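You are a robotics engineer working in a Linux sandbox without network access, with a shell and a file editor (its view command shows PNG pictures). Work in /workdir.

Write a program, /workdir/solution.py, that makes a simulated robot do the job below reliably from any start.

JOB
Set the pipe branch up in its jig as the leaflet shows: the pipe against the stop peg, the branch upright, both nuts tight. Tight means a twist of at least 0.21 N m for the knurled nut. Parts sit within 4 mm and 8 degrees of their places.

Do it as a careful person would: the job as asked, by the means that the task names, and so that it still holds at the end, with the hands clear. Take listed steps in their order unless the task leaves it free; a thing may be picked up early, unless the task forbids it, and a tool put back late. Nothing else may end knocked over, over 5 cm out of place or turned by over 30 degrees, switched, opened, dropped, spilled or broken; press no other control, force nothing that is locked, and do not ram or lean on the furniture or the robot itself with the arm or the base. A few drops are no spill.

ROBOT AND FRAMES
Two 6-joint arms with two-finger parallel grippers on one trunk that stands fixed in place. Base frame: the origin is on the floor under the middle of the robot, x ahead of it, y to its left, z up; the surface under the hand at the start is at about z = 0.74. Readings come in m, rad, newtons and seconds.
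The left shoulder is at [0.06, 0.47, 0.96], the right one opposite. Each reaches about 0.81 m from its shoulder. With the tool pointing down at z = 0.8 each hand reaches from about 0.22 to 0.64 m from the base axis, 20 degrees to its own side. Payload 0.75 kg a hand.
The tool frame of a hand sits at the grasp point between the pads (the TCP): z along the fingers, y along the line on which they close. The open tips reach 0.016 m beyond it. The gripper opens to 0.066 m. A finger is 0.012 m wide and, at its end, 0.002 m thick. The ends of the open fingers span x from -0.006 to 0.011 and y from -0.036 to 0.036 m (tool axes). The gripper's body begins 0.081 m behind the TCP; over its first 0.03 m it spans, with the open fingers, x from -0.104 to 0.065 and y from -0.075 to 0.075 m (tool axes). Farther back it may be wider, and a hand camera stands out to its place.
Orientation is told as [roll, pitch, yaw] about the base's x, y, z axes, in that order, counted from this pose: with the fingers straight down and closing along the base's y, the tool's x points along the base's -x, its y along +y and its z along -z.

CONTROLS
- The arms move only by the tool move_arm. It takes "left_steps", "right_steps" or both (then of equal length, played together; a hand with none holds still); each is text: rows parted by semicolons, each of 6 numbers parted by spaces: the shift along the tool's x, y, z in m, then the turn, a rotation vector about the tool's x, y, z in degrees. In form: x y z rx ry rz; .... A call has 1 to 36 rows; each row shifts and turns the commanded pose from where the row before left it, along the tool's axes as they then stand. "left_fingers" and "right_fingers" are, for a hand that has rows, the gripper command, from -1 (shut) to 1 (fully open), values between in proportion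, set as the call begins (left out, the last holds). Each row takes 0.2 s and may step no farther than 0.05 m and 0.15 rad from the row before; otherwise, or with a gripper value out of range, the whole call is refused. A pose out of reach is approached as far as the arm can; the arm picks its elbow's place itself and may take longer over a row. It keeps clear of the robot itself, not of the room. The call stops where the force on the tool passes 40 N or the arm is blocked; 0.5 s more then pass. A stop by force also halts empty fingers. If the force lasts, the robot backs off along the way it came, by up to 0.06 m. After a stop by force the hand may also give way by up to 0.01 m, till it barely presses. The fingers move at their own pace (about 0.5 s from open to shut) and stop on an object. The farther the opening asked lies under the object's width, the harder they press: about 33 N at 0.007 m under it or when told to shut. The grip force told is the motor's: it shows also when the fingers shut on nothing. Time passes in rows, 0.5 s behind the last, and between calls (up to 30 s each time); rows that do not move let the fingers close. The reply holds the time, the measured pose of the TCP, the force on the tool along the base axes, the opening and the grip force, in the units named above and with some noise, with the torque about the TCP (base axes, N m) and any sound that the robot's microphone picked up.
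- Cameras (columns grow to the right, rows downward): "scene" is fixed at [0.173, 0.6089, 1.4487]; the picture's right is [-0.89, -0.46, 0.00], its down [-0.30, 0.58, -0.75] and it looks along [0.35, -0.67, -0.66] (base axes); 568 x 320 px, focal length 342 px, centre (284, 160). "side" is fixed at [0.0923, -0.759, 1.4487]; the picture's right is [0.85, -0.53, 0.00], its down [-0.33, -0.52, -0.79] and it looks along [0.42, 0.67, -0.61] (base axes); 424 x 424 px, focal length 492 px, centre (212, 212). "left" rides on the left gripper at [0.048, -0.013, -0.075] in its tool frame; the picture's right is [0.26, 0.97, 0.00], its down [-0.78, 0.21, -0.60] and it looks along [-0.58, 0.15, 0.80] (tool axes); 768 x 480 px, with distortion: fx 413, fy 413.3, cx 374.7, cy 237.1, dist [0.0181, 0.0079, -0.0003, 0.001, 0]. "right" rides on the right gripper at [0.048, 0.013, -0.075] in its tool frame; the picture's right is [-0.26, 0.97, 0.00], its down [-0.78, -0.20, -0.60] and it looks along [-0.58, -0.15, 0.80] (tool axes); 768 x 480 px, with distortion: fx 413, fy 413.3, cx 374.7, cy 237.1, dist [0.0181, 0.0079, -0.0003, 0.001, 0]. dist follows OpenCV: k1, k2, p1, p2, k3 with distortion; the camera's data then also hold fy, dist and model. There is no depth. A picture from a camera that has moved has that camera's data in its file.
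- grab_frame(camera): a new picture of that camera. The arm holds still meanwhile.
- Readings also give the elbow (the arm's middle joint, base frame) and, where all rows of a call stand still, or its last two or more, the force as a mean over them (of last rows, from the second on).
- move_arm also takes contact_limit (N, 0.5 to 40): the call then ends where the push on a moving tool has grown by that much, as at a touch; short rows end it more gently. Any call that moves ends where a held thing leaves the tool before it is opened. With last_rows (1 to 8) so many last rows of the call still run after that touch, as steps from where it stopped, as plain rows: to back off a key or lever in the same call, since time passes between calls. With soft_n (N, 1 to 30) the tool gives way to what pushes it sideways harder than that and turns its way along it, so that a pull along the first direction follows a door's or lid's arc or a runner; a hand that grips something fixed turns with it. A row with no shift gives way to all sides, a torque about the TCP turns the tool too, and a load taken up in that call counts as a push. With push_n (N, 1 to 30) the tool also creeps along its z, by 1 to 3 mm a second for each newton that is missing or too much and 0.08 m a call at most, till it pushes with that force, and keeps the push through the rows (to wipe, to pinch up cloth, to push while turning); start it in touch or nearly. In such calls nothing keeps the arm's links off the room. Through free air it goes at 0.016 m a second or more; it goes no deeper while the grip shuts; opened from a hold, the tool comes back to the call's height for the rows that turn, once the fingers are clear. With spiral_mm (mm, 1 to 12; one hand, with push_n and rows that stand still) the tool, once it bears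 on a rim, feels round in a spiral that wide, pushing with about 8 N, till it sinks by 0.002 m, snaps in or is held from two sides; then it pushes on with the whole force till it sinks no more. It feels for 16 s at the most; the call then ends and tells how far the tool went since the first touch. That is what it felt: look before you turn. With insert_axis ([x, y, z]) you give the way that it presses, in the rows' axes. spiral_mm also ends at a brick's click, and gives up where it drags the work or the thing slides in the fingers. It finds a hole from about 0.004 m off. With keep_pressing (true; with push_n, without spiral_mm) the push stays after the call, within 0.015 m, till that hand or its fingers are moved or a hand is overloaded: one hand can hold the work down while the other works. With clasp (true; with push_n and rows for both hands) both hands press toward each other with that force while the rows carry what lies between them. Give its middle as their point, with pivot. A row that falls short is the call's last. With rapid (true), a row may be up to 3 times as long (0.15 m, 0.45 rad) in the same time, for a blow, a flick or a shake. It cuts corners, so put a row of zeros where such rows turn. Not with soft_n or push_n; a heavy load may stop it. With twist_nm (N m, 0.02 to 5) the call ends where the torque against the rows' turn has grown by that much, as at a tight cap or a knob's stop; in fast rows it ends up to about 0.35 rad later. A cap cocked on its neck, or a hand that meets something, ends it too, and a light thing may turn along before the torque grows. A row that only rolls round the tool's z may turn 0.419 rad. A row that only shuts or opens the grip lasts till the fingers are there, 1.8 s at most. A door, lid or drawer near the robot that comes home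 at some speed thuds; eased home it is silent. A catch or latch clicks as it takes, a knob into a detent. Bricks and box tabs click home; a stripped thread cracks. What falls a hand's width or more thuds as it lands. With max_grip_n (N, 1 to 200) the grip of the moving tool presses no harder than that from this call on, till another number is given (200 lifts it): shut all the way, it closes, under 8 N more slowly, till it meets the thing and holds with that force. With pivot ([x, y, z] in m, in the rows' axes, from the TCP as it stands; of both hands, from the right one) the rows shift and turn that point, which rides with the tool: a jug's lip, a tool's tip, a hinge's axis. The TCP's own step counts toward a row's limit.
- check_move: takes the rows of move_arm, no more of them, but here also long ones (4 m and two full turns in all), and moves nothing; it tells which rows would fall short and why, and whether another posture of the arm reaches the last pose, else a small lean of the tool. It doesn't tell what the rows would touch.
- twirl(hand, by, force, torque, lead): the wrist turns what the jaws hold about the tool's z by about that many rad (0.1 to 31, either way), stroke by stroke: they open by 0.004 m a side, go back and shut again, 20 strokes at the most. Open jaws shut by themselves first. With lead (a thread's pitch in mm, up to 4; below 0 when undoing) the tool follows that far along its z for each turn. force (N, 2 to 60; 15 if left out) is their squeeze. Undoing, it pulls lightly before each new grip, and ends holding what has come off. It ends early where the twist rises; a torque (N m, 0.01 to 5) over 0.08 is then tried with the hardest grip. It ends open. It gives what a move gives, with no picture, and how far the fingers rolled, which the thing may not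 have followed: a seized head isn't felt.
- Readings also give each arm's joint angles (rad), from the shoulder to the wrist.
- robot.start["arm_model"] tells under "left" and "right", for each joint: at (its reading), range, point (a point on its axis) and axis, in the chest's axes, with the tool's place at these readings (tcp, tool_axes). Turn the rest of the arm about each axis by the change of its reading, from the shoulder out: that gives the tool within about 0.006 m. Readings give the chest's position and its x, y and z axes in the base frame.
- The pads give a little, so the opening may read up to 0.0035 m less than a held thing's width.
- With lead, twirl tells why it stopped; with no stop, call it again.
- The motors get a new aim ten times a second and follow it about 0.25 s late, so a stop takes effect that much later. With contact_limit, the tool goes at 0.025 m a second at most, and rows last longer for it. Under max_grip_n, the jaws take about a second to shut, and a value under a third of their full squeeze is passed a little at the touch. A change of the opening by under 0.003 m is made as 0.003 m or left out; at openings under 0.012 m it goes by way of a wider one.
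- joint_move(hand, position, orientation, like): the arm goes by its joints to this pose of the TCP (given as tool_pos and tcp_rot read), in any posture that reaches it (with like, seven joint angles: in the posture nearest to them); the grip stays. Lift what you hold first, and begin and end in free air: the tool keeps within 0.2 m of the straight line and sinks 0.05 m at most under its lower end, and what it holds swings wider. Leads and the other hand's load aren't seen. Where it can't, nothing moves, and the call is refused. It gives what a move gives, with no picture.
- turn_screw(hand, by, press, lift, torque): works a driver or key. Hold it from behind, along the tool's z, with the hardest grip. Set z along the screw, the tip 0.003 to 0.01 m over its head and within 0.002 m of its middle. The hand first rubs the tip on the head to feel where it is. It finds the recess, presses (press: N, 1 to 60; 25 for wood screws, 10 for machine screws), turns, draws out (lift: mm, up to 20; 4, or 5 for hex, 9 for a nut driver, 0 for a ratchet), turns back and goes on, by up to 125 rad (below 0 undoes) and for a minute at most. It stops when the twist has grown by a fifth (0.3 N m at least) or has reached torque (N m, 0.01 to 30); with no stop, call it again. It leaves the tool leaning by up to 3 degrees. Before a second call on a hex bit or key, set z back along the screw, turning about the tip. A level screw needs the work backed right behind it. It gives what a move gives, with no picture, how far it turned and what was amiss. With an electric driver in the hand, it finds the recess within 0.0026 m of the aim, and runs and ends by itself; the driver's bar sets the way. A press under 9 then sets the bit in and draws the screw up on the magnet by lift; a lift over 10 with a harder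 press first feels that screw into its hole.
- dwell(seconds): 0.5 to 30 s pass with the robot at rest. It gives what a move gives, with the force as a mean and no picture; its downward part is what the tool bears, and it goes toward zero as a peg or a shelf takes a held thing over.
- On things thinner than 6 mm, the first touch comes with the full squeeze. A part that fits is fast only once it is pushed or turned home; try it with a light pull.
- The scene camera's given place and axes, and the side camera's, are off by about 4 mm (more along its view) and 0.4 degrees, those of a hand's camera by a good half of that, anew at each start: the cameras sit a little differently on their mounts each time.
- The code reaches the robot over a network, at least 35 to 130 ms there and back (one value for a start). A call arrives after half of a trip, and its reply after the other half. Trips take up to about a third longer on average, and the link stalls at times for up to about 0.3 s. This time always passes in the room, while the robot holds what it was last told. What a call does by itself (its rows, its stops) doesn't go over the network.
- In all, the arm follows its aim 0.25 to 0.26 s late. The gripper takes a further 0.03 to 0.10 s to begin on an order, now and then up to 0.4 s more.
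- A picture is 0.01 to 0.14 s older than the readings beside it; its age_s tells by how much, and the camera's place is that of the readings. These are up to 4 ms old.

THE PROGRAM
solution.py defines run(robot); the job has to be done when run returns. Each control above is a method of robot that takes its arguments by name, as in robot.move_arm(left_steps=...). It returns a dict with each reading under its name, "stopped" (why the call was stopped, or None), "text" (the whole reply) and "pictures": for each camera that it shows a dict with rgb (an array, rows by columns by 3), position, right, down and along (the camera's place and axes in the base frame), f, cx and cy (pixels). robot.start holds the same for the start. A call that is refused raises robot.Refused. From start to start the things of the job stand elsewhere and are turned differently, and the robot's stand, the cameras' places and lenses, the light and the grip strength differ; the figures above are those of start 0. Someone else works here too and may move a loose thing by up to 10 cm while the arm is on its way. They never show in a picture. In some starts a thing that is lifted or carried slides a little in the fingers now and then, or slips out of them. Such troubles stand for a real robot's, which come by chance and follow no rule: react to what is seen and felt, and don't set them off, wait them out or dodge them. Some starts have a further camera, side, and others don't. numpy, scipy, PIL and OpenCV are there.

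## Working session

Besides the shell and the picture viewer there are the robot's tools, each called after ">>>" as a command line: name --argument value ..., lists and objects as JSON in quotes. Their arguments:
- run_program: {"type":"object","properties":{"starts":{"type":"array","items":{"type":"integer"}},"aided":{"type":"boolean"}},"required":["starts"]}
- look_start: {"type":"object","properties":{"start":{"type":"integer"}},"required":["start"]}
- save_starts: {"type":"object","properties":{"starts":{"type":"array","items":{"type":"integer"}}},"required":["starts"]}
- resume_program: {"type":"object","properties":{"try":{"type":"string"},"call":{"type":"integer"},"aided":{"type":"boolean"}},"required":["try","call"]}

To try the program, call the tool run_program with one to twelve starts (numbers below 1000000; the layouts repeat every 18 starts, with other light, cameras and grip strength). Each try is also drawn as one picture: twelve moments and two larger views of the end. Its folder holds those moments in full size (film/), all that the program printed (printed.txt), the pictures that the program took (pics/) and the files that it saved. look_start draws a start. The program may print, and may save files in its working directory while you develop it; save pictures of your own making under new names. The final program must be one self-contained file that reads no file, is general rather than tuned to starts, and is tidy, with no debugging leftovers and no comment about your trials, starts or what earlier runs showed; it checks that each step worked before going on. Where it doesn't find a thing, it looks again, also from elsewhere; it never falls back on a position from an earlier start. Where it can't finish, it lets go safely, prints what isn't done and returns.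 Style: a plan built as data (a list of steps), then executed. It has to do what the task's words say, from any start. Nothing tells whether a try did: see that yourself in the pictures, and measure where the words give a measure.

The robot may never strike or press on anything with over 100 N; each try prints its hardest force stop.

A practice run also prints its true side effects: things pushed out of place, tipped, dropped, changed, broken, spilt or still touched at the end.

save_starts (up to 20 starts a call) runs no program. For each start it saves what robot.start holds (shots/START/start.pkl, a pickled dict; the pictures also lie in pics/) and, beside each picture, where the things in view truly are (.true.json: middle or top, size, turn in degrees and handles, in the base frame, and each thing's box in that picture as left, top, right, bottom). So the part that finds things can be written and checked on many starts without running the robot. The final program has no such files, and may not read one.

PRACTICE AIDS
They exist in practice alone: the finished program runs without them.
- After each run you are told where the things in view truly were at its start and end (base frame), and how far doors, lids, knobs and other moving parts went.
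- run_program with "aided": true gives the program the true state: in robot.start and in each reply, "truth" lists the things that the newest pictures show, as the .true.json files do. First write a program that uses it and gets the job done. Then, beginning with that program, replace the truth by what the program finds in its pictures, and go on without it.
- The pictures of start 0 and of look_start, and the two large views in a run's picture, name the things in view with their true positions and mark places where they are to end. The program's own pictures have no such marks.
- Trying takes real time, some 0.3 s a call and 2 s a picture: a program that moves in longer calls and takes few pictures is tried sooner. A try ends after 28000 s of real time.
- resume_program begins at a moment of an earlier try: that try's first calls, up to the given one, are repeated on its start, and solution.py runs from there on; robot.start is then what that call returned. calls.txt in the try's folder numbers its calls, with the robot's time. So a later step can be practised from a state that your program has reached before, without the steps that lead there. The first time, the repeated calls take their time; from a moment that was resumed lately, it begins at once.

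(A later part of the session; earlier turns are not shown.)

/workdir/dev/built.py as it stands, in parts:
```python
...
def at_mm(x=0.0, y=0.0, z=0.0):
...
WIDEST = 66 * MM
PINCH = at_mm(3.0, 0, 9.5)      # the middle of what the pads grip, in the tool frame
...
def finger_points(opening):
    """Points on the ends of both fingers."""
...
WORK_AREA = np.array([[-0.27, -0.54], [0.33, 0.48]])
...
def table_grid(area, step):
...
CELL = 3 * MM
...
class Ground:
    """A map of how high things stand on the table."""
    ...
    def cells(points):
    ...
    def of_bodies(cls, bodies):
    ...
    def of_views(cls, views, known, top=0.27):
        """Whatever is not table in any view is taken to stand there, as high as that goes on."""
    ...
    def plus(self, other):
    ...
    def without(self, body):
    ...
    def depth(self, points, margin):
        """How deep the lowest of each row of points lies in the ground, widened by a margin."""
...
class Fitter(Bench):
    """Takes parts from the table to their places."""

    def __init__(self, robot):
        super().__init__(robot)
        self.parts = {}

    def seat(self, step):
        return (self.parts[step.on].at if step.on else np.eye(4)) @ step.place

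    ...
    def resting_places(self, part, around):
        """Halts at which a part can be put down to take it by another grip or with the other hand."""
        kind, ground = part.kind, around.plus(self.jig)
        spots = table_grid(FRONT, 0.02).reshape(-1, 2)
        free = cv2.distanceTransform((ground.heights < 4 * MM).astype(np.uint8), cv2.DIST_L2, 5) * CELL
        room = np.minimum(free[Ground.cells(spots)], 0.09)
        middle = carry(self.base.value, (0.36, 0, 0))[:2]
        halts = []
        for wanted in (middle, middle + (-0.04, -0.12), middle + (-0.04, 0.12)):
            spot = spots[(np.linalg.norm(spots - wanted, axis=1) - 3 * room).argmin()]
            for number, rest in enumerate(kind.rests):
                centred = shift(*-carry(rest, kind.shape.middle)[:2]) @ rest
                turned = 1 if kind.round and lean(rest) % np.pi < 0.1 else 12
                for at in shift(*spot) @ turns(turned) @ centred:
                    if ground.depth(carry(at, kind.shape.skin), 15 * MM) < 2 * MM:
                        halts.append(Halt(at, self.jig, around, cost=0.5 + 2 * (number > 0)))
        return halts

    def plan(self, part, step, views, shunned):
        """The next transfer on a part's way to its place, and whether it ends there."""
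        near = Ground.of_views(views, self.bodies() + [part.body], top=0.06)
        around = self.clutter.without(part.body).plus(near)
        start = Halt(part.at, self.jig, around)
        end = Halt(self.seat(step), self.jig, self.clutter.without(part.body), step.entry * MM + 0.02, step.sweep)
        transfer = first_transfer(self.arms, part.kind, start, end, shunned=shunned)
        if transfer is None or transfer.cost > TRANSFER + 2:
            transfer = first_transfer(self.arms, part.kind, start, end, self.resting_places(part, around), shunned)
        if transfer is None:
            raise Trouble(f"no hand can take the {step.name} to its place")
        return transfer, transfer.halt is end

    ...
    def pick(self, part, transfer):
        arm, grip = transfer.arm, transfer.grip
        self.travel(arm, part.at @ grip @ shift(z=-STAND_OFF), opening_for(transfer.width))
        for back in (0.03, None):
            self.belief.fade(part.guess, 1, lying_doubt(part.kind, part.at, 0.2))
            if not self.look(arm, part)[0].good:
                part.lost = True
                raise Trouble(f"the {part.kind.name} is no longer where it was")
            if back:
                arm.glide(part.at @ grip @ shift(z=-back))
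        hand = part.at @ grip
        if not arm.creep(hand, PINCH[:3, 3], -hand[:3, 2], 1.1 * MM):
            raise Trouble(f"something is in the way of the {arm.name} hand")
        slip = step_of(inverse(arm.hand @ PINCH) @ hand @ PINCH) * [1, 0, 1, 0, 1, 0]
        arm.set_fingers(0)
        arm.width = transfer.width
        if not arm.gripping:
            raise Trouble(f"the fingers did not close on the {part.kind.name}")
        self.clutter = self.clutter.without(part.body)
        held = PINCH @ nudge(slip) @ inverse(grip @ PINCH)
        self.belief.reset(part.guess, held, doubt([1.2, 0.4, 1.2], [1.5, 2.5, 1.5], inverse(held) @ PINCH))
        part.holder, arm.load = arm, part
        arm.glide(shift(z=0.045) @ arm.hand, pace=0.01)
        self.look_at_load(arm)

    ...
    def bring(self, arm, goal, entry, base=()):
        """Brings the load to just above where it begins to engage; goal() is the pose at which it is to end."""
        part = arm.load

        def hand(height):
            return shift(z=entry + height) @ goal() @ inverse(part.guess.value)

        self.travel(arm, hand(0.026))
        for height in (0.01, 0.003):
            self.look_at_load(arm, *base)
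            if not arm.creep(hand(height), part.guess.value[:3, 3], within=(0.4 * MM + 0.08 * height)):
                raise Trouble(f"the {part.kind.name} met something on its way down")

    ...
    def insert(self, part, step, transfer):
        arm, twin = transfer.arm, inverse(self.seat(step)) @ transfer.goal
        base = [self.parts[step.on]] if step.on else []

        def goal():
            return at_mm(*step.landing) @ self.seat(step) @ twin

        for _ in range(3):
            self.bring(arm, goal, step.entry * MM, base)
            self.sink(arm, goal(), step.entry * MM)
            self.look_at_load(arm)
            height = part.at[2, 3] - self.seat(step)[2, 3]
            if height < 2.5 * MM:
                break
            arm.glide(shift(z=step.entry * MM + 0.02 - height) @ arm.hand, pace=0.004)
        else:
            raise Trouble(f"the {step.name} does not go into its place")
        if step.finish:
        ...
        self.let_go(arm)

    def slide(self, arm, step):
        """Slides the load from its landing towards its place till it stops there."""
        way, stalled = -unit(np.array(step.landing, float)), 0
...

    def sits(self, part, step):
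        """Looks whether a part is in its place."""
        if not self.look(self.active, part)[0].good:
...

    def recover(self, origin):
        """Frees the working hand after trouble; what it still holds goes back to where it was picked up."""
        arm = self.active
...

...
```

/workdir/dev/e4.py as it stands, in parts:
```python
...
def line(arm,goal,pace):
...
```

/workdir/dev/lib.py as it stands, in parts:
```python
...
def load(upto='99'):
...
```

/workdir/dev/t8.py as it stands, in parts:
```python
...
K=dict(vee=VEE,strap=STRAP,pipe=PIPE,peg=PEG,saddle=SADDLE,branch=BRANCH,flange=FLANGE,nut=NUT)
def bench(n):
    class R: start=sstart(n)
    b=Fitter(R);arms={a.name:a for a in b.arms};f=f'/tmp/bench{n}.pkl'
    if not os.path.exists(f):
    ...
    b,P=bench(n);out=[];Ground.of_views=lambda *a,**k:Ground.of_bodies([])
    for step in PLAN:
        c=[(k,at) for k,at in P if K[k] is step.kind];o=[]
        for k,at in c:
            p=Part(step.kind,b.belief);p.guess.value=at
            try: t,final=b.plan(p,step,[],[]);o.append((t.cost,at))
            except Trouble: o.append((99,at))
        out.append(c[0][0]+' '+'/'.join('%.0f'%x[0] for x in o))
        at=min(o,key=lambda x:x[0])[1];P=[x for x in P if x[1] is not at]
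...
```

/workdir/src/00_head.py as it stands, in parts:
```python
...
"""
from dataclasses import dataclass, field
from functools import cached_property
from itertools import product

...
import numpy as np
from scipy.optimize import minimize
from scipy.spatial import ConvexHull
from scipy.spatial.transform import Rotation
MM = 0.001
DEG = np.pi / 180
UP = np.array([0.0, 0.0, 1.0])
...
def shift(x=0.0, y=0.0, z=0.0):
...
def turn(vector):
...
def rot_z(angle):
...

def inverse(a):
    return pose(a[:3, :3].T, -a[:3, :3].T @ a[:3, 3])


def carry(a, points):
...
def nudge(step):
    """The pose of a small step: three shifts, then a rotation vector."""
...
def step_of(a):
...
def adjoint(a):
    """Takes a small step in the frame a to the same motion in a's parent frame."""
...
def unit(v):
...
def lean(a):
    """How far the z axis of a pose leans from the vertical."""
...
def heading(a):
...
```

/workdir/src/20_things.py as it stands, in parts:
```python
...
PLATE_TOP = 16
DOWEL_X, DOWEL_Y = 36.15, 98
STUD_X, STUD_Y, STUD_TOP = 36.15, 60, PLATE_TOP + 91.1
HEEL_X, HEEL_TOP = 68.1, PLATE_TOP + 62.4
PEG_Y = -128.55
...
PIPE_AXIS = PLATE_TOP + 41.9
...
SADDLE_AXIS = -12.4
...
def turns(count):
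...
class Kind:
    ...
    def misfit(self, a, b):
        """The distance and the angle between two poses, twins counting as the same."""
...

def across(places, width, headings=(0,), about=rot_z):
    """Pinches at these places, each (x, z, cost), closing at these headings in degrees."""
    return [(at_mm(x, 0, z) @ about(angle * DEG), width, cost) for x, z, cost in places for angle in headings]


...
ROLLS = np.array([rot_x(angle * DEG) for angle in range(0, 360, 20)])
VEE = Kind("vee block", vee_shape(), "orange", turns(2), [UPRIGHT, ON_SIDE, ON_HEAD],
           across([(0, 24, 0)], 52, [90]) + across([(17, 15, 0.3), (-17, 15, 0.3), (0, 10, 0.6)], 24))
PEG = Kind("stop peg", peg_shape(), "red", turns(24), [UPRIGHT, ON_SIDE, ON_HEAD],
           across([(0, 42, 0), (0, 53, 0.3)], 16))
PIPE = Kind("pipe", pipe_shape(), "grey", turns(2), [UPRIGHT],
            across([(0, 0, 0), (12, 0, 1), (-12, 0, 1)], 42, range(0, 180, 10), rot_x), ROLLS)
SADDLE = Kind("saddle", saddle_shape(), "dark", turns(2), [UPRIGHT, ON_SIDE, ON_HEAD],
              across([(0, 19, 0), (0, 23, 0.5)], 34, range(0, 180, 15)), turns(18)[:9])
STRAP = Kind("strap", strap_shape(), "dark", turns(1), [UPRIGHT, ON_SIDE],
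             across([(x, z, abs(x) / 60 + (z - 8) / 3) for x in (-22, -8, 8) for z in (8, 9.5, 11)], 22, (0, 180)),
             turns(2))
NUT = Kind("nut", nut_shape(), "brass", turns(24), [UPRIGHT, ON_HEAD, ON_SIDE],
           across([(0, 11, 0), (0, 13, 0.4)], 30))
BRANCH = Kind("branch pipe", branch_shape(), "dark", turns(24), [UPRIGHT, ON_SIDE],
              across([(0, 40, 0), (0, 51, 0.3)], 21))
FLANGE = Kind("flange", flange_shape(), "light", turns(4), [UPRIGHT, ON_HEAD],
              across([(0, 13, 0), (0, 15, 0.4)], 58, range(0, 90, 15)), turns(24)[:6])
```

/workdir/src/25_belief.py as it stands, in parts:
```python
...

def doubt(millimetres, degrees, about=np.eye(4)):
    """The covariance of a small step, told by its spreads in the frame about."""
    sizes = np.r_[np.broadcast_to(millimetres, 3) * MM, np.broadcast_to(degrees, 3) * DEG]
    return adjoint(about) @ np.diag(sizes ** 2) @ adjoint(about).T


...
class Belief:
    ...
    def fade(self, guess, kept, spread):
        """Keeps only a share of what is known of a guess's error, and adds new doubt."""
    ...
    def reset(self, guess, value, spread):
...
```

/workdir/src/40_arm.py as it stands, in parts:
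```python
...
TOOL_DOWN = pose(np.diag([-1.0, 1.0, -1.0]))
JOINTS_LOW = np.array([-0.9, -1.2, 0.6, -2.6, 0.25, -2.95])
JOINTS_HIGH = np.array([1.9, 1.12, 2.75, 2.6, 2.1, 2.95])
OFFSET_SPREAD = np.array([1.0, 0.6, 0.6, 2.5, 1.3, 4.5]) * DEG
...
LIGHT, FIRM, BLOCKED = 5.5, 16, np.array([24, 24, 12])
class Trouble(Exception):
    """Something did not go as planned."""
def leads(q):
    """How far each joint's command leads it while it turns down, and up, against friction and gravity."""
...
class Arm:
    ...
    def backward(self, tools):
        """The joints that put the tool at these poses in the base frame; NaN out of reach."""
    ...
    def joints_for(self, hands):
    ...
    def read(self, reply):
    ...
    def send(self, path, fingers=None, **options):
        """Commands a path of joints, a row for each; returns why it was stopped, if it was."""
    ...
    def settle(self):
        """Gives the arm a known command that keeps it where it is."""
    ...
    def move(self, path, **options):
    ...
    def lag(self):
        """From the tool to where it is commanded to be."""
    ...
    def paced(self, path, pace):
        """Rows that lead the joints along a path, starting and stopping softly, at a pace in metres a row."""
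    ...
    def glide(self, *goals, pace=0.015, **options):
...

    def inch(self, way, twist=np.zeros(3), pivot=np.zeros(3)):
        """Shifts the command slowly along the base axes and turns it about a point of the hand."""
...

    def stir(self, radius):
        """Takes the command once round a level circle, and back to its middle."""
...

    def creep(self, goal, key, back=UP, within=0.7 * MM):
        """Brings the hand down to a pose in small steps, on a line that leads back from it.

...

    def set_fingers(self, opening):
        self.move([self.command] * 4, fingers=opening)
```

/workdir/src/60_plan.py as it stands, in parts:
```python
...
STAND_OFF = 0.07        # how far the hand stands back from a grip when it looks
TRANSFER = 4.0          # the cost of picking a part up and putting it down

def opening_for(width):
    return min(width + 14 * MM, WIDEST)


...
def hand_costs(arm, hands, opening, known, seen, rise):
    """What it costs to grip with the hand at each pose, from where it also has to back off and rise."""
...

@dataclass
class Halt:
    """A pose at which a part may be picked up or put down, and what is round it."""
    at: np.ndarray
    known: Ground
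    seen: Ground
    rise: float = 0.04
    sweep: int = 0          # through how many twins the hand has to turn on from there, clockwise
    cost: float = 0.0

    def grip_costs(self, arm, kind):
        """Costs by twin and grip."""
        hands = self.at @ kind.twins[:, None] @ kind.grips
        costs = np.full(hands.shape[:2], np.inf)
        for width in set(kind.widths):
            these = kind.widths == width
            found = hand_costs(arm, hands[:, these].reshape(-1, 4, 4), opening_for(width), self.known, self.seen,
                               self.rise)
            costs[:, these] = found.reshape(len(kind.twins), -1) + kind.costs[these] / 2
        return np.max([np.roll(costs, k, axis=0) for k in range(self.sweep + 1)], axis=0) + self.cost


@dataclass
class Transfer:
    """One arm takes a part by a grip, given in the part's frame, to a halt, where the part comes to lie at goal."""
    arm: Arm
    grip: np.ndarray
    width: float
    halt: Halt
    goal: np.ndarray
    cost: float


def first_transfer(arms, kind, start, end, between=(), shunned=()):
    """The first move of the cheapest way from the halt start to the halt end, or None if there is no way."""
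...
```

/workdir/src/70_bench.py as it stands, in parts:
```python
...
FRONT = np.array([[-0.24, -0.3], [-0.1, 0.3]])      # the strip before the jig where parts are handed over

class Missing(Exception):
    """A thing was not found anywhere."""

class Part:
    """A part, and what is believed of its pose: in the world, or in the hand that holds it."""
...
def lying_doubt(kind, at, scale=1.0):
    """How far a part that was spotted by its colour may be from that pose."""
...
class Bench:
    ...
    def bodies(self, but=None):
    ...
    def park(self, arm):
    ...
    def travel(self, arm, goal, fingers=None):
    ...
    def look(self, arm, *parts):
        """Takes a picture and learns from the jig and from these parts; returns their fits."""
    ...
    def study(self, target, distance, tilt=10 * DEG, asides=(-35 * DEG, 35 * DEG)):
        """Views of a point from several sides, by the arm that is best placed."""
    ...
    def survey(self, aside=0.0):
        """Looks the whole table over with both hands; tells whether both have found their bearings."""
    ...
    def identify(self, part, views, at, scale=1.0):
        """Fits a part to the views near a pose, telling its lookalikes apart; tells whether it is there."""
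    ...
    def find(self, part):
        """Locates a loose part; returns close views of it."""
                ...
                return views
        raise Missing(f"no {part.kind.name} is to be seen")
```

```bash
cd /workdir && export OMP_NUM_THREADS=1 && python - <<'E'
p='src/40_arm.py';s=open(p).read()
s=s.replace("JOINTS_LOW = np.array([-0.9, -1.2, 0.6, -2.6, 0.25, -2.95])","JOINTS_LOW = np.array([-0.9, -1.2, 0.52, -2.6, 0.17, -2.97])")
s=s.replace("JOINTS_HIGH = np.array([1.9, 1.12, 2.75, 2.6, 2.1, 2.95])","JOINTS_HIGH = np.array([1.9, 1.19, 2.75, 2.6, 2.1, 2.97])")
a=s.index('    def inch(');b=s.index('    def stir(')
s=s[:a]+'''    def circle(self, hand, axis, first, last, fingers, pace=0.015, **options):
        """Sets the fingers, then takes a pose of the hand round an upright axis from one angle to another."""
        angles = np.linspace(first, last, int(abs(last - first) / 0.04) + 2)[1:]
        path = self.paced(self.joints_for(np.array([about(axis, angle) @ hand for angle in angles])), pace)
        return self.send(np.vstack([self.command, self.command, path]), fingers, **options)

    def arc(self, key):
        """The way that a point of the hand takes, for each metre of rise, when the shoulder alone lifts it."""
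        out = carry(self.told, key) - self.shoulder
        return np.r_[-out[:2] * out[2] / (out[:2] @ out[:2]), 1]

    def inch(self, way, twist=np.zeros(3), key=np.zeros(3), dip=0.0):
        """Shifts the command slowly along the base axes and turns it about a point of the hand.

        A dip is made with the shoulder alone, so that no other joint breaks loose with a jerk.
        """
        count = int(max(np.linalg.norm(way - dip * UP) / (1.2 * MM), np.linalg.norm(twist) / 0.006)) + 1
        point, shares = carry(self.aim, key), np.arange(1, count + 1) / count
        path = self.backward(np.array([shift(*(point + t * way)) @ turn(t * twist) @ shift(*-point) @ self.aim
                                       for t in shares]))
        path[:, 1] += shares * dip / np.hypot(*(point - self.shoulder)[:2])
        self.move(path)

'''+s[b:]
a=s.index('    def creep(');b=s.index('    def set_fingers(')
s=s[:a]+'''    def creep(self, goal, key, back, within):
        """Brings the hand down to a pose in small steps, on a line that leads back from it.

        The point key of the hand is kept on that line. Tells whether nothing was in the way.
        """
        slant = back / back[2]
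        for _ in range(24):
            hand = self.hand
            error = carry(goal, key) - carry(hand, key)
            height = max(-error[2], 0)
            aside = (error - error[2] * slant) * [1, 1, 0]
            twist = step_of(goal @ inverse(hand))[3:]
            twist *= np.linalg.norm(twist) > (1.2 if height > 4 * MM else 2.5) * DEG
            if np.linalg.norm(aside) < within and height < within + 0.5 * MM:
                break
            if (np.r_[np.abs(self.force[:2]), self.force[2]] > BLOCKED).any():
                return False
            on_line = np.linalg.norm(aside) < 2 * within + 0.06 * height
            dip = min(0.75 * height + 0.3 * MM, 8 * MM) * on_line * (height > within)
            aside *= np.linalg.norm(aside) > 0.7 * within
            self.inch(0.9 * aside - dip * (slant - self.arc(key)), 0.6 * twist, key, dip)
        return True

'''+s[b:]
open(p,'w').write(s)

p='src/00_head.py';s=open(p).read()
s=s.replace('''def inverse(a):''','''def about(point, angle):
    """A turn about the upright through a point."""
    return shift(*point) @ rot_z(angle) @ shift(*-point)


def inverse(a):''')
s=s.replace("from scipy.optimize import minimize\n","").replace("dataclass, field","dataclass")
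open(p,'w').write(s)

p='src/25_belief.py';s=open(p).read()
s=s.replace('''def doubt(millimetres, degrees, about=np.eye(4)):
    """The covariance of a small step, told by its spreads in the frame about."""''','''def doubt(millimetres, degrees, frame=np.eye(4)):
    """The covariance of a small step, told by its spreads in a frame."""''').replace("adjoint(about)","adjoint(frame)")
open(p,'w').write(s)

p='src/20_things.py';s=open(p).read()
s=s.replace("headings=(0,), about=rot_z)","headings=(0,), spin=rot_z)").replace("@ about(angle * DEG)","@ spin(angle * DEG)")
s=s.replace("across([(0, 42, 0), (0, 53, 0.3)], 16)","across([(0, 42, 0), (0, 52, 0.3), (0, 57, 1.5)], 16)")
s=s.replace("across([(0, 40, 0), (0, 51, 0.3)], 21)","across([(0, 40, 0), (0, 50, 0.3), (0, 55, 1.5)], 21)")
s=s.replace("across([(0, 11, 0), (0, 13, 0.4)], 30)","across([(0, 11, 0.3), (0, 13, 0)], 30)")
s=s.replace("for x in (-22, -8, 8) for z in (8, 9.5, 11)","for x in (-22, -8, 8, 22) for z in (8, 9.5, 11)")
open(p,'w').write(s)

p='src/60_plan.py';s=open(p).read()
s=s.replace('''def opening_for(width):
    return min(width + 14 * MM, WIDEST)
''','''def opening_for(width, skew=0.0):
    return min(width / np.cos(skew) + 14 * MM + 16 * MM * abs(np.tan(skew)), WIDEST)


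def askew(hands, skew):
    """The hands turned about the upright through their pinch."""
    turned = rot_z(skew) @ hands
    turned[..., :3, 3] += ((hands - turned) @ PINCH)[..., :3, 3]
    return turned
''')
s=s.replace('''    cost: float = 0.0

    def grip_costs''','''    cost: float = 0.0
    skew: float = 0.0       # how far the open fingers stand askew of the part, which they turn square as they shut

    def grip_costs''')
s=s.replace('''        hands = self.at @ kind.twins[:, None] @ kind.grips
''','''        hands = askew(self.at @ kind.twins[:, None] @ kind.grips, self.skew)
''').replace('''        for width in set(kind.widths):
            these = kind.widths == width
            found = hand_costs(arm, hands[:, these].reshape(-1, 4, 4), opening_for(width), self.known, self.seen,
                               self.rise)
            costs[:, these] = found.reshape(len(kind.twins), -1) + kind.costs[these] / 2
''','''        for width in set(kind.widths):
            these, opening = kind.widths == width, opening_for(width, self.skew)
            if opening > width / np.cos(self.skew) + 7 * MM + 16 * MM * abs(np.tan(self.skew)):
                found = hand_costs(arm, hands[:, these].reshape(-1, 4, 4), opening, self.known, self.seen, self.rise)
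                costs[:, these] = found.reshape(len(kind.twins), -1) + kind.costs[these] / 2
''')
a=s.index('@dataclass\nclass Transfer')
s=s[:a]+'''@dataclass
class Transfer:
    """One arm takes a part by a grip, given in the part's frame, from one halt to another, where it lies at goal."""
    arm: Arm
    grip: np.ndarray
    width: float
    start: Halt
    end: Halt
    goal: np.ndarray
    cost: float


def first_transfer(arms, kind, starts, end, between=(), shunned=(), direct=True):
    """The first move of the cheapest way from one of the halts starts to the halt end; None if there is no way."""
    halts = [end, *between]
    taking, giving = (np.array([[halt.grip_costs(arm, kind) for arm in arms] for halt in group], np.float32)
                      for group in (starts, halts))
    for hand in shunned:
        apart = np.abs(starts[0].at @ kind.twins[:, None] @ kind.grips - hand)
        taking += 5 * ((apart[..., :3, :3].max((2, 3)) < 0.3) & (apart[..., :3, 3].max(2) < 8 * MM))
    costs = giving.min(2)
    remaining = np.where(np.arange(len(halts)) == 0, 0, np.inf)
    for _ in range(6):
        onward = (remaining[:, None, None] + costs).min(0)
        remaining[1:] = TRANSFER + (costs[1:] + onward).min((1, 2), initial=np.inf)
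    remaining[0] = 0 if direct else np.inf
    total = taking.min(2)[:, None] + costs + remaining[:, None, None]
    if np.isinf(total.min()):
        return None
    start, halt, arm, grip = np.unravel_index(total.argmin(), total.shape)
    taken, given = (kind.twins[c[arm, :, grip].argmin()] for c in (taking[start], giving[halt]))
    return Transfer(arms[arm], taken @ kind.grips[grip], kind.widths[grip], starts[start], halts[halt],
                    halts[halt].at @ given @ inverse(taken), float(total.min()))
'''
open(p,'w').write(s)
E
cat > src/80_work.py <<'E'


# ---------------------------------------------------------------- handling parts

# The spiral along which the hand's command feels for a hole.
FEELING = np.array([(k > 0) * (1.4 + 0.14 * k) * MM * carry(rot_z(k * 55 * DEG), (1, 0, 0)) for k in range(24)])
SKEWS = np.array([-50, -35, -20, 20, 35, 50]) * DEG
PITCH = 1.25 * MM
TIGHT = 0.42        # N m as read: what the job asks, and a margin for the friction in the arm's own joints


@dataclass
class Step:
    """One part of the leaflet: its place on the jig, and how it goes there."""
    name: str
    kind: Kind
    place: np.ndarray
    entry: float = 0        # from how far above its landing it is guided, in mm
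    on: str = None          # the loose part that guides it
    landing: tuple = (0, 0, 0)      # where it is set down, in mm from its place
    finish: str = None      # what is done with it there before the hand lets go
    sweep: int = 0          # see Halt


class Fitter(Bench):
    """Takes parts from the table to their places."""

    def __init__(self, robot, plan):
        super().__init__(robot)
        self.steps = {step.name: step for step in plan}
        self.parts = {step.name: Part(step.kind, self.belief) for step in plan}

    def seat(self, step):
        """A step's place, moved with the mouth of the part that guides it."""
        if not step.on or self.parts[step.on] not in self.fitted:
            return step.place
        mouth = step.place[:3, 3] + step.entry * MM * UP
        moved = carry(self.parts[step.on].at @ inverse(self.steps[step.on].place), mouth * UP)
        return shift(*(moved - mouth) * [1, 1, 0]) @ step.place

    # planning

    def resting_places(self, step, around):
        """Halts at which a part can be put down to take it by another grip or with the other hand."""
        kind, ground = step.kind, around.plus(self.jig)
        if kind is PIPE:
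            return [Halt(at_mm(*step.landing) @ step.place @ roll, self.jig, around, 0.03) for roll in ROLLS[1:]]
        spots = table_grid(FRONT, 0.02).reshape(-1, 2)
        free = cv2.distanceTransform((ground.heights < 4 * MM).astype(np.uint8), cv2.DIST_L2, 5) * CELL
        room = np.minimum(free[Ground.cells(spots)], 0.09)
        middle = carry(self.base.value, (0.36, 0, 0))[:2]
        halts = []
        for wanted in (middle, middle + (-0.04, -0.12), middle + (-0.04, 0.12)):
            spot = spots[(np.linalg.norm(spots - wanted, axis=1) - 3 * room).argmin()]
            for number, rest in enumerate(kind.rests):
                centred = shift(*-carry(rest, kind.shape.middle)[:2]) @ rest
                turned = 1 if kind.round and lean(rest) % np.pi < 0.1 else 12
                for at in shift(*spot) @ turns(turned) @ centred:
                    if ground.depth(carry(at, kind.shape.skin), 15 * MM) < 2 * MM:
                        halts.append(Halt(at, self.jig, around, cost=0.5 + 2 * (number > 0)))
        return halts

    def choose(self, part, step, views, shunned, direct=True):
        """The next transfer on a part's way to its place, and whether it ends there."""
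        near = Ground.of_views(views, self.bodies() + [part.body], top=0.06)
        around = self.clutter.without(part.body).plus(near)
        starts = [Halt(part.at, self.jig, around)]
        end = Halt(self.seat(step), self.jig, self.clutter.without(part.body),
                   (step.entry + step.landing[2]) * MM + 0.02, step.sweep)
        transfer = first_transfer(self.arms, part.kind, starts, end, (), shunned, direct)
        if transfer is None or transfer.cost > TRANSFER + 2:
            if not part.kind.round:
                starts += [Halt(part.at, self.jig, around, cost=3 + 4 * abs(skew), skew=skew) for skew in SKEWS]
            transfer = first_transfer(self.arms, part.kind, starts, end, self.resting_places(step, around), shunned,
                                      direct)
        if transfer is None:
            raise Trouble(f"no hand can take the {step.name} to its place")
        return transfer, transfer.end is end

    def hemmed_in(self, step):
        """Whether a step's part stands where the parts that go in before it will bar the way to it."""
        earlier = takewhile(lambda other: other is not step, self.steps.values())
        later_jig = self.jig.plus(Ground.of_bodies([(other.kind.shape, other.place) for other in earlier]))
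        if sum(other.kind is step.kind for other in self.steps.values()) > 1:
            return False
        for lead in self.leads(step.kind, self.overview, WORK_AREA, step.kind.rests[:1])[:1]:
            seen = self.clutter.without((step.kind.shape, lead))
            now, then = (min(Halt(lead, jig, seen).grip_costs(arm, step.kind).min() for arm in self.arms)
                         for jig in (self.jig, later_jig))
            return then > min(now + 2.5, 20) and now != then or np.isinf(then) and lead[0, 3] > 0
        return False

    # picking up

    def pick(self, part, transfer):
        arm, grip, skew = transfer.arm, transfer.grip, transfer.start.skew
        self.travel(arm, askew(part.at @ grip, skew) @ shift(z=-STAND_OFF), opening_for(transfer.width, skew))
        for back in (0.03, None):
            self.belief.fade(part.guess, 1, lying_doubt(part.kind, part.at, 0.2))
            if not self.look(arm, part)[0].good:
                part.lost = True
                raise Trouble(f"the {part.kind.name} is no longer where it was")
            hand = askew(part.at @ grip, skew)
            if back:
                arm.glide(hand @ shift(z=-back))
        if not arm.creep(hand, PINCH[:3, 3], -hand[:3, 2], 1.1 * MM):
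            raise Trouble(f"something is in the way of the {arm.name} hand")
        slip = step_of(inverse(arm.hand @ PINCH) @ hand @ PINCH) * [1, 0, 1, 0, 1, 0]
        arm.width = transfer.width
        arm.set_fingers(0)
        if not arm.gripping:
            raise Trouble(f"the fingers did not close on the {part.kind.name}")
        self.clutter = self.clutter.without(part.body)
        held = PINCH @ nudge(slip) @ inverse(grip @ PINCH)
        unsure = doubt([1.2, 0.4, 1.2], [1.5, 2.5, 1.5], inverse(held) @ PINCH) + doubt([8 * abs(skew), 0, 0], 0)
        self.belief.reset(part.guess, held, unsure)
        part.holder, arm.load = arm, part
        arm.glide(shift(z=transfer.start.rise) @ arm.hand, pace=0.01)
        self.check_load(arm)

    def sees_load(self, arm, *others):
        """Learns anew how the part sits in the fingers, where it may have slid, and where other parts are."""
        part = arm.load
        pinch = inverse(part.guess.value) @ PINCH
        for other in others:
            self.belief.fade(other.guess, 1, doubt([1, 1, 0.2], 1.5))
        self.belief.fade(part.guess, 1, doubt([0.5, 0.1, 0.5], [0.3, 1, 0.3], pinch))
        if self.look(arm, *others, part)[-1].support > 0.42:
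            return True
        self.belief.fade(part.guess, 1, doubt([4, 0.3, 4], [2, 10, 2], pinch))
        return self.look(arm, part)[0].good

    def check_load(self, arm, *others):
        if not (arm.gripping and self.sees_load(arm, *others)):
            raise Trouble(f"the {arm.load.kind.name} is not to be seen in the fingers")

    # putting down

    def bring(self, arm, goal, entry, base=()):
        """Brings the load to just above where it begins to engage; goal() is the pose at which it is to end."""
        part = arm.load

        def hand(height, way):
            return shift(*(entry - MM) * UP + (height + MM) * way) @ goal() @ inverse(part.guess.value)

        self.travel(arm, hand(0.026, UP))
        for height in (0.01, 0.003):
            self.check_load(arm, *base)
            foot = part.guess.value[:3, 3]
            way = arm.arc(foot)
            if not arm.creep(hand(height, way), foot, way, 0.4 * MM + (0.06 if entry else 0.3) * height):
                raise Trouble(f"the {part.kind.name} met something on its way down")

    def sink(self, arm, goal, entry, feel=True):
        """Lowers the load till it bears; where it hangs above its goal, feels round for the way in."""
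        foot = arm.load.guess.value[:3, 3]
        shifts, felt, stirs = 5, 0, 0
        for _ in range(80):
            way = (goal - arm.load.at)[:3, 3]
            height, aside = -way[2], way * [1, 1, 0]
            guided, bearing = height < entry - 2.5 * MM, arm.force[2] > LIGHT
            if not arm.gripping or height < -6 * MM or (bearing and height < 2 * MM):
                return
            if guided and felt:
                arm.inch(-FEELING[felt])
                felt = 0
            elif guided and arm.force[2] < (FIRM if feel else 1.5 * LIGHT):
                arm.inch(-np.clip(height, 2 * MM, 4 * MM) * UP)
            elif guided and stirs < (4 if feel else 2):
                stirs += 1
                arm.stir((1 + stirs) * MM)
            elif not guided and not bearing:
                aside += (height - entry + MM) * arm.arc(foot) * [1, 1, 0]
                arm.inch(0.7 * aside * (not felt and np.linalg.norm(aside) > 0.7 * MM), key=foot, dip=2 * MM)
            elif guided or not feel or felt == len(FEELING) - 1:
                return
            elif shifts and not felt and np.linalg.norm(aside) > 0.5 * MM:
                shifts -= 1
                arm.inch(aside)
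            else:
                felt += 1
                arm.inch(FEELING[felt] - FEELING[felt - 1])

    def ease(self, arm):
        """Takes the push off what the hand bears on."""
        if arm.lag[2] < 2 * MM:
            arm.inch(np.zeros(3), dip=arm.lag[2] - 4 * MM)

    def unload(self, arm):
        part = arm.load
        if part:
            self.belief.reset(part.guess, part.at, doubt(1.2, 2))
            part.holder = arm.load = None

    def let_go(self, arm):
        """Opens the fingers as far as there is room, and backs off."""
        self.ease(arm)
        self.unload(arm)
        ground, opening = self.jig.plus(self.clutter), opening_for(arm.width)
        wider = min(opening + 12 * MM, WIDEST)
        if ground.depth(carry(arm.hand, finger_points(wider)), 3 * MM) < -MM:
            opening = wider
        arm.set_fingers(max(opening, min(arm.opening + 10 * MM, WIDEST)))
        arm.glide(arm.hand @ shift(z=-0.03), pace=0.006)
        arm.glide(shift(z=0.01) @ arm.hand @ shift(z=-0.03))

    def set_down(self, arm, goal):
        part = arm.load
        self.bring(arm, lambda: goal, 0)
        self.sink(arm, goal, 0, feel=False)
        self.let_go(arm)
        if goal[2, 3] < PIPE_AXIS * MM / 2:
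            self.clutter = self.clutter.plus(Ground.of_bodies([part.body]))

    def insert(self, part, step, transfer):
        arm, entry = transfer.arm, step.entry * MM
        twin = inverse(transfer.end.at) @ transfer.goal
        base = [self.parts[step.on]] if step.on else []

        def goal():
            return at_mm(*step.landing) @ self.seat(step) @ twin

        for _ in range(5 if base else 3):
            self.bring(arm, goal, entry, base)
            self.sink(arm, goal(), entry, feel=entry > 0 and not base)
            self.sees_load(arm)
            height = (part.at - goal())[2, 3]
            if height < max(3 * MM, 0.45 * entry):
                break
            arm.glide(shift(z=entry + 0.02 - height) @ arm.hand, pace=0.004)
        else:
            raise Trouble(f"the {step.name} does not go into its place")
        if step.finish:
            getattr(self, step.finish)(part, step, transfer)
        self.let_go(arm)

    # finishing touches

    def slide(self, part, step, transfer):
        """Slides the load from its landing towards its place till it stops there."""
        way, stalled = -unit(np.array(step.landing, float)), 0
        for _ in range(20):
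            before = part.at[:3, 3]
            transfer.arm.inch(1.2 * MM * way)
            stalled = stalled + 1 if (part.at[:3, 3] - before) @ way < 0.3 * MM else 0
            ahead = (step.place - part.at)[:3, 3] @ way
            if ahead < -1 * MM or (stalled >= 3 and ahead < 0.5 * MM):
                return

    def plumb(self, part, step, transfer):
        """Moves the load, and with it the loose parts under it, into the line of its place."""
        self.ease(transfer.arm)
        for _ in range(6):
            aside = (step.place - part.at)[:3, 3] * [1, 1, 0]
            if np.linalg.norm(aside) < 0.9 * MM:
                return
            transfer.arm.inch(0.7 * unit(aside) * min(np.linalg.norm(aside), 2 * MM))

    def screw(self, part, step, transfer):
        """Turns a nut down its stud, stroke by stroke, till it is tight."""
        arm, axis = transfer.arm, step.place[:3, 3]
        stroke = -2 * np.pi * step.sweep / len(part.kind.twins)
        height, angle = part.at[2, 3] - axis[2], 0.0
        self.ease(arm)
        self.unload(arm)
        for count in range(90):
            hand = shift(z=height) @ transfer.goal @ transfer.grip
            if arm.circle(hand, axis, angle, 0, opening_for(transfer.width)):
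                break
            if count % 3 == 0 or angle > 0.9 * stroke:
                self.belief.reset(part.guess, shift(z=height) @ step.place, doubt([0.3, 0.3, 1.5], [1, 1, 0]))
                if self.look(arm, part)[0].good:
                    height = part.at[2, 3] - axis[2]
            if np.linalg.norm(((hand - arm.hand) @ PINCH)[:2, 3]) > 2 * MM:
                arm.creep(hand, PINCH[:3, 3], UP, 1.5 * MM)
            stopped = arm.circle(shift(z=-1.5 * MM) @ hand, axis, 0, stroke, 0, 0.015 if height > 1.5 * MM else 0.004,
                                 twist_nm=0.25)
            angle = heading(arm.hand @ inverse(hand))
            height += PITCH * angle / (2 * np.pi)
            if not arm.gripping:
                break
            if stopped and angle > 0.8 * stroke and height < 1.5 * MM and self.tighten(arm, axis):
                return
        raise Trouble(f"the {step.name} does not screw down")

    def tighten(self, arm, axis):
        """Winds the command on about an upright axis; tells whether the twist then grows till the nut is tight."""
        key = carry(inverse(arm.hand), axis * [1, 1, 0] + arm.hand[:3, 3] * UP)
        for _ in range(10):
            arm.inch(np.zeros(3), -1.2 * DEG * UP, key)
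            if arm.moment[2] > TIGHT:
                arm.set_fingers(None)
                if arm.moment[2] > TIGHT:
                    return True
        return False

    # one step of the leaflet

    def sits(self, part, step):
        """Looks whether a part is in its place."""
        if not self.look(self.active, part)[0].good:
            views = self.study(self.seat(step)[:3, 3], 0.24)
            if not self.identify(part, views, self.seat(step)):
                part.lost = True
                return False
        distance, angle = part.kind.misfit(part.at, step.place)
        return distance < 3 * MM and angle < 6 * DEG

    def free_hand(self, origin):
        """Frees the working hand after trouble; what it still holds goes back to where it was picked up."""
        arm = self.active
        with suppress(Trouble):
            arm.set_fingers(None)
        for _ in range(2):
            with suppress(Trouble):
                if arm.load and arm.gripping:
                    arm.glide(shift(z=0.03) @ arm.hand, pace=0.006)
                    return self.set_down(arm, origin)
        with suppress(Trouble):
            if arm.load and arm.gripping:
                self.sink(arm, shift(z=origin[2, 3] - arm.load.at[2, 3]) @ arm.load.at, 0.1, feel=False)
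        if arm.load:
            arm.load.lost = True
        with suppress(Trouble):
            self.let_go(arm)

    def do(self, step, early=False):
        """Puts a step's part in its place, or, early, only where it can be had later."""
        part, shunned, trouble = self.parts[step.name], [], None
        for _ in range(14):
            origin = None
            try:
                transfer, final = self.choose(part, step, self.find(part), shunned, not early)
                origin = part.at
                self.pick(part, transfer)
                if not final:
                    self.set_down(transfer.arm, transfer.goal)
                    if early:
                        return
                    continue
                self.insert(part, step, transfer)
                origin = None
                if self.sits(part, step):
                    self.fitted.append(part)
                    self.jig = Ground.of_bodies(self.bodies())
                    return
            except Trouble as error:
                trouble = error
                if origin is not None:
                    shunned.append(origin @ transfer.grip)
                    self.free_hand(origin)
        raise GiveUp(trouble or f"the {step.name} does not stay in its place")
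E
cat > src/90_run.py <<'E'


# ---------------------------------------------------------------- the leaflet

STRAP_TOP = HEEL_TOP + 10.2
THREAD = 7.8        # how far above the strap a nut meets its thread
SADDLE_FOOT = PIPE_AXIS - SADDLE_AXIS
BRANCH_FOOT = SADDLE_FOOT + 18


def strap(name, y):
    return Step(name, STRAP, at_mm(STUD_X - 2.5, y, HEEL_TOP + 0.4), STUD_TOP - HEEL_TOP)


def nut(name, y):
    return Step(name, NUT, at_mm(STUD_X, y, STRAP_TOP), STUD_TOP - STRAP_TOP - THREAD, landing=(0, 0, THREAD),
                finish="screw", sweep=5)


PLAN = [
    Step("right vee block", VEE, at_mm(0, -DOWEL_Y, PLATE_TOP), 15),
    Step("left vee block", VEE, at_mm(0, DOWEL_Y, PLATE_TOP), 15),
    Step("stop peg", PEG, at_mm(0, PEG_Y, PLATE_TOP - 14), 14),
    Step("pipe", PIPE, at_mm(0, -0.5, PIPE_AXIS) @ rot_z(90 * DEG), landing=(0, 5, 0), finish="slide"),
    Step("saddle", SADDLE, at_mm(0, -0.5, SADDLE_FOOT) @ rot_z(90 * DEG)),
    strap("right strap", -STUD_Y),
    strap("left strap", STUD_Y),
    nut("right nut", -STUD_Y),
    nut("left nut", STUD_Y),
    Step("branch pipe", BRANCH, at_mm(0, -0.5, BRANCH_FOOT), 12.6, on="saddle", finish="plumb"),
    Step("flange", FLANGE, at_mm(0, -0.5, BRANCH_FOOT + 48), 12, on="branch pipe", finish="plumb"),
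]


def begin(fitter):
    for arm in fitter.arms:
        arm.settle()
        fitter.park(arm)
    if not any(fitter.survey(aside * DEG) for aside in (0, 35, -35)):
        raise GiveUp("the jig is not in sight")
    for step in PLAN:
        if fitter.hemmed_in(step):
            fitter.do(step, early=True)


def run(robot):
    fitter = Fitter(robot, PLAN)
    begin(fitter)
    for step in PLAN:
        fitter.do(step)
E
python - <<'E'
p='/workdir/src/00_head.py';s=open(p).read()
s=s.replace("from dataclasses","from contextlib import suppress\nfrom dataclasses").replace("from itertools import product","from itertools import product, takewhile")
open(p,'w').write(s)
p='/workdir/src/70_bench.py';s=open(p).read()
s=s.replace('''class Missing(Exception):
    """A thing was not found anywhere."""''','''class GiveUp(Exception):
    """The job cannot be finished."""''').replace("raise Missing","raise GiveUp")
open(p,'w').write(s)
p='/workdir/dev/t8.py';s=open(p).read()
s=s.replace("Fitter(R)","Fitter(R,PLAN)").replace("b.plan(p,step,[],[]);o.append((t.cost,at))","b.choose(p,step,[],[]);o.append((t.cost,at,'%.0f'%t.cost+('s%.0f'%(t.start.skew/DEG) if t.start.skew else '')))").replace("o.append((99,at))","o.append((99,at,'NONE'))").replace("'%.0f'%x[0] for","x[2] for")
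s=s.replace("    for step in PLAN:\n","    b.leads=lambda kind,*a:[at for k,at in P if K[k] is kind]\n    out.append(str([s.name for s in PLAN if b.hemmed_in(s)]))\n    for step in PLAN:\n")
open(p,'w').write(s)
E
cd dev; python -c "import lib"; time (python t8.py 0 1 2 3 4 5 6 7 8 > /tmp/a.txt 2>&1 & sleep 2; python t8.py 9 10 11 12 13 14 15 16 17 > /tmp/b.txt 2>&1; wait); cat /tmp/a.txt /tmp/b.txt
```

```text
0 []  vee 3/0  vee 8  peg 5  pipe 0  saddle 0  strap 0/0  strap 3  nut 5/5  nut 2  branch 2  flange 1
1 []  vee 0/1  vee 7  peg 5  pipe 1  saddle 0  strap 10/1  strap 13  nut 1/1  nut 4  branch 2  flange 4
2 []  vee 1/1  vee 6  peg 5  pipe 2  saddle 1  strap 3/8  strap 8  nut 6/6  nut 2  branch 1  flange 1
3 []  vee 1/2  vee 10  peg 6  pipe 2  saddle 3  strap 2/8  strap 9  nut 6/6  nut 2  branch 1  flange 1
4 []  vee 2/1  vee 8  peg 4  pipe 3  saddle 0  strap NONE/17s-35  strap NONE  nut 8/8  nut 1  branch 2  flange 1
5 []  vee 1/4  vee 0  peg 4  pipe 4  saddle 1  strap 4/4  strap 7  nut 7/7  nut 1  branch 1  flange 1
6 []  vee 1/1  vee 6  peg 5  pipe 2  saddle 8s-20  strap 10/8  strap 11  nut 1/7  nut 2  branch 1  flange 1
7 ['branch pipe']  vee 0/6  vee 10s35  peg 5  pipe 4  saddle 2  strap 1/1  strap 5  nut 0/5  nut 2  branch NONE  flange 4
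8 []  vee 1/1  vee 7  peg 5  pipe 4  saddle 1  strap 2/13s-50  strap 22s-50  nut 1/7  nut 2  branch 1  flange 1
9 []  vee 1/0  vee 7  peg 5  pipe 2  saddle 1  strap 2/8  strap 8  nut 2/6  nut 2  branch 1  flange 1
10 []  vee 0/1  vee 6  peg 5  pipe 2  saddle 1  strap 9s50/9  strap 16s-35  nut 1/6  nut 2  branch 2  flange 1
11 []  vee 1/1  vee 7  peg 5  pipe 3  saddle 1  strap 3/2  strap 8  nut 4/6  nut 2  branch 1  flange 1
12 []  vee 0/1  vee 6  peg 5  pipe 10  saddle 3  strap 1/1  strap 6  nut 3/5  nut 1  branch 1  flange 1
13 []  vee 0/2  vee 4  peg 6  pipe 5  saddle 3  strap 1/1  strap 8  nut 1/5  nut 2  branch 1  flange 2
14 []  vee 0/0  vee 6  peg 6  pipe 0  saddle 1  strap 0/1  strap 9  nut 5/5  nut 2  branch 3  flange 0
15 []  vee 0/0  vee 2  peg 4  pipe 14  saddle 0  strap 1/2  strap 7s20  nut 0/3  nut 3  branch 2  flange 3
16 []  vee 1/2  vee 6  peg 6  pipe 0  saddle 5  strap 0/1  strap 3  nut 5/5  nut 2  branch 1  flange 2
17 []  vee 0/1  vee 6  peg 3  pipe 4  saddle 0  strap 2/3  strap 6  nut 3/3  nut 0  branch 0  flange 0
real	1m16.113s
user	2m8.360s
sys	0m1.131s
```

```bash
cd /workdir; ls; ls src dev runs | head -120; wc -l src/*
```

```text
dev
pics
runs
shots
solution.py
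src
start0
v
dev:
built.py
dbg.py
e1.py
e2.py
e3.py
e4.py
e5.py
e6.py
fitfinger.py
fitfinger2.py
geo.py
jigfits.pkl
kfit.py
kin.py
l.sh
lib.py
mask.py
mk.py
mont.py
ov.py
pm.py
refit.py
s.sh
shapefit.py
sinks.py
sv.py
t1.py
t2.py
t3.py
t4.py
t5.py
t6.py
t7.py
t8.py
t9.py

runs:
002_start1
003_start0
004_start0
004_start1
005_start0
006_start0
006_start2
006_start3
007_start12
007_start2
007_start8
008_start12
008_start8
009_start8
010_start8
011_start0
012_start0
013_start0
013_start1
013_start10
013_start11
013_start2
013_start3
013_start4
013_start5
013_start6
013_start7
013_start8
013_start9
014_start12
014_start13
014_start14
014_start15
014_start16
014_start17
015_start3
015_start4
016_start3
016_start4
017_start3
018_start3
019_start2
020_start2
021_start0
021_start2
021_start8
022_start0
022_start2
022_start8
023_start2
024_start0
024_start2
024_start8
025_start0
025_start2
025_start4
025_start8
026_start0
026_start2
026_start4

src:
00_head.py
10_shapes.py
18_hand.py
20_things.py
25_belief.py
30_vision.py
40_arm.py
45_view.py
50_search.py
60_plan.py
70_bench.py
80_work.py
90_run.py
  101 src/00_head.py
  181 src/10_shapes.py
   47 src/18_hand.py
  142 src/20_things.py
   64 src/25_belief.py
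  199 src/30_vision.py
  266 src/40_arm.py
   87 src/45_view.py
  174 src/50_search.py
  106 src/60_plan.py
  246 src/70_bench.py
  352 src/80_work.py
   50 src/90_run.py
 2015 total
```

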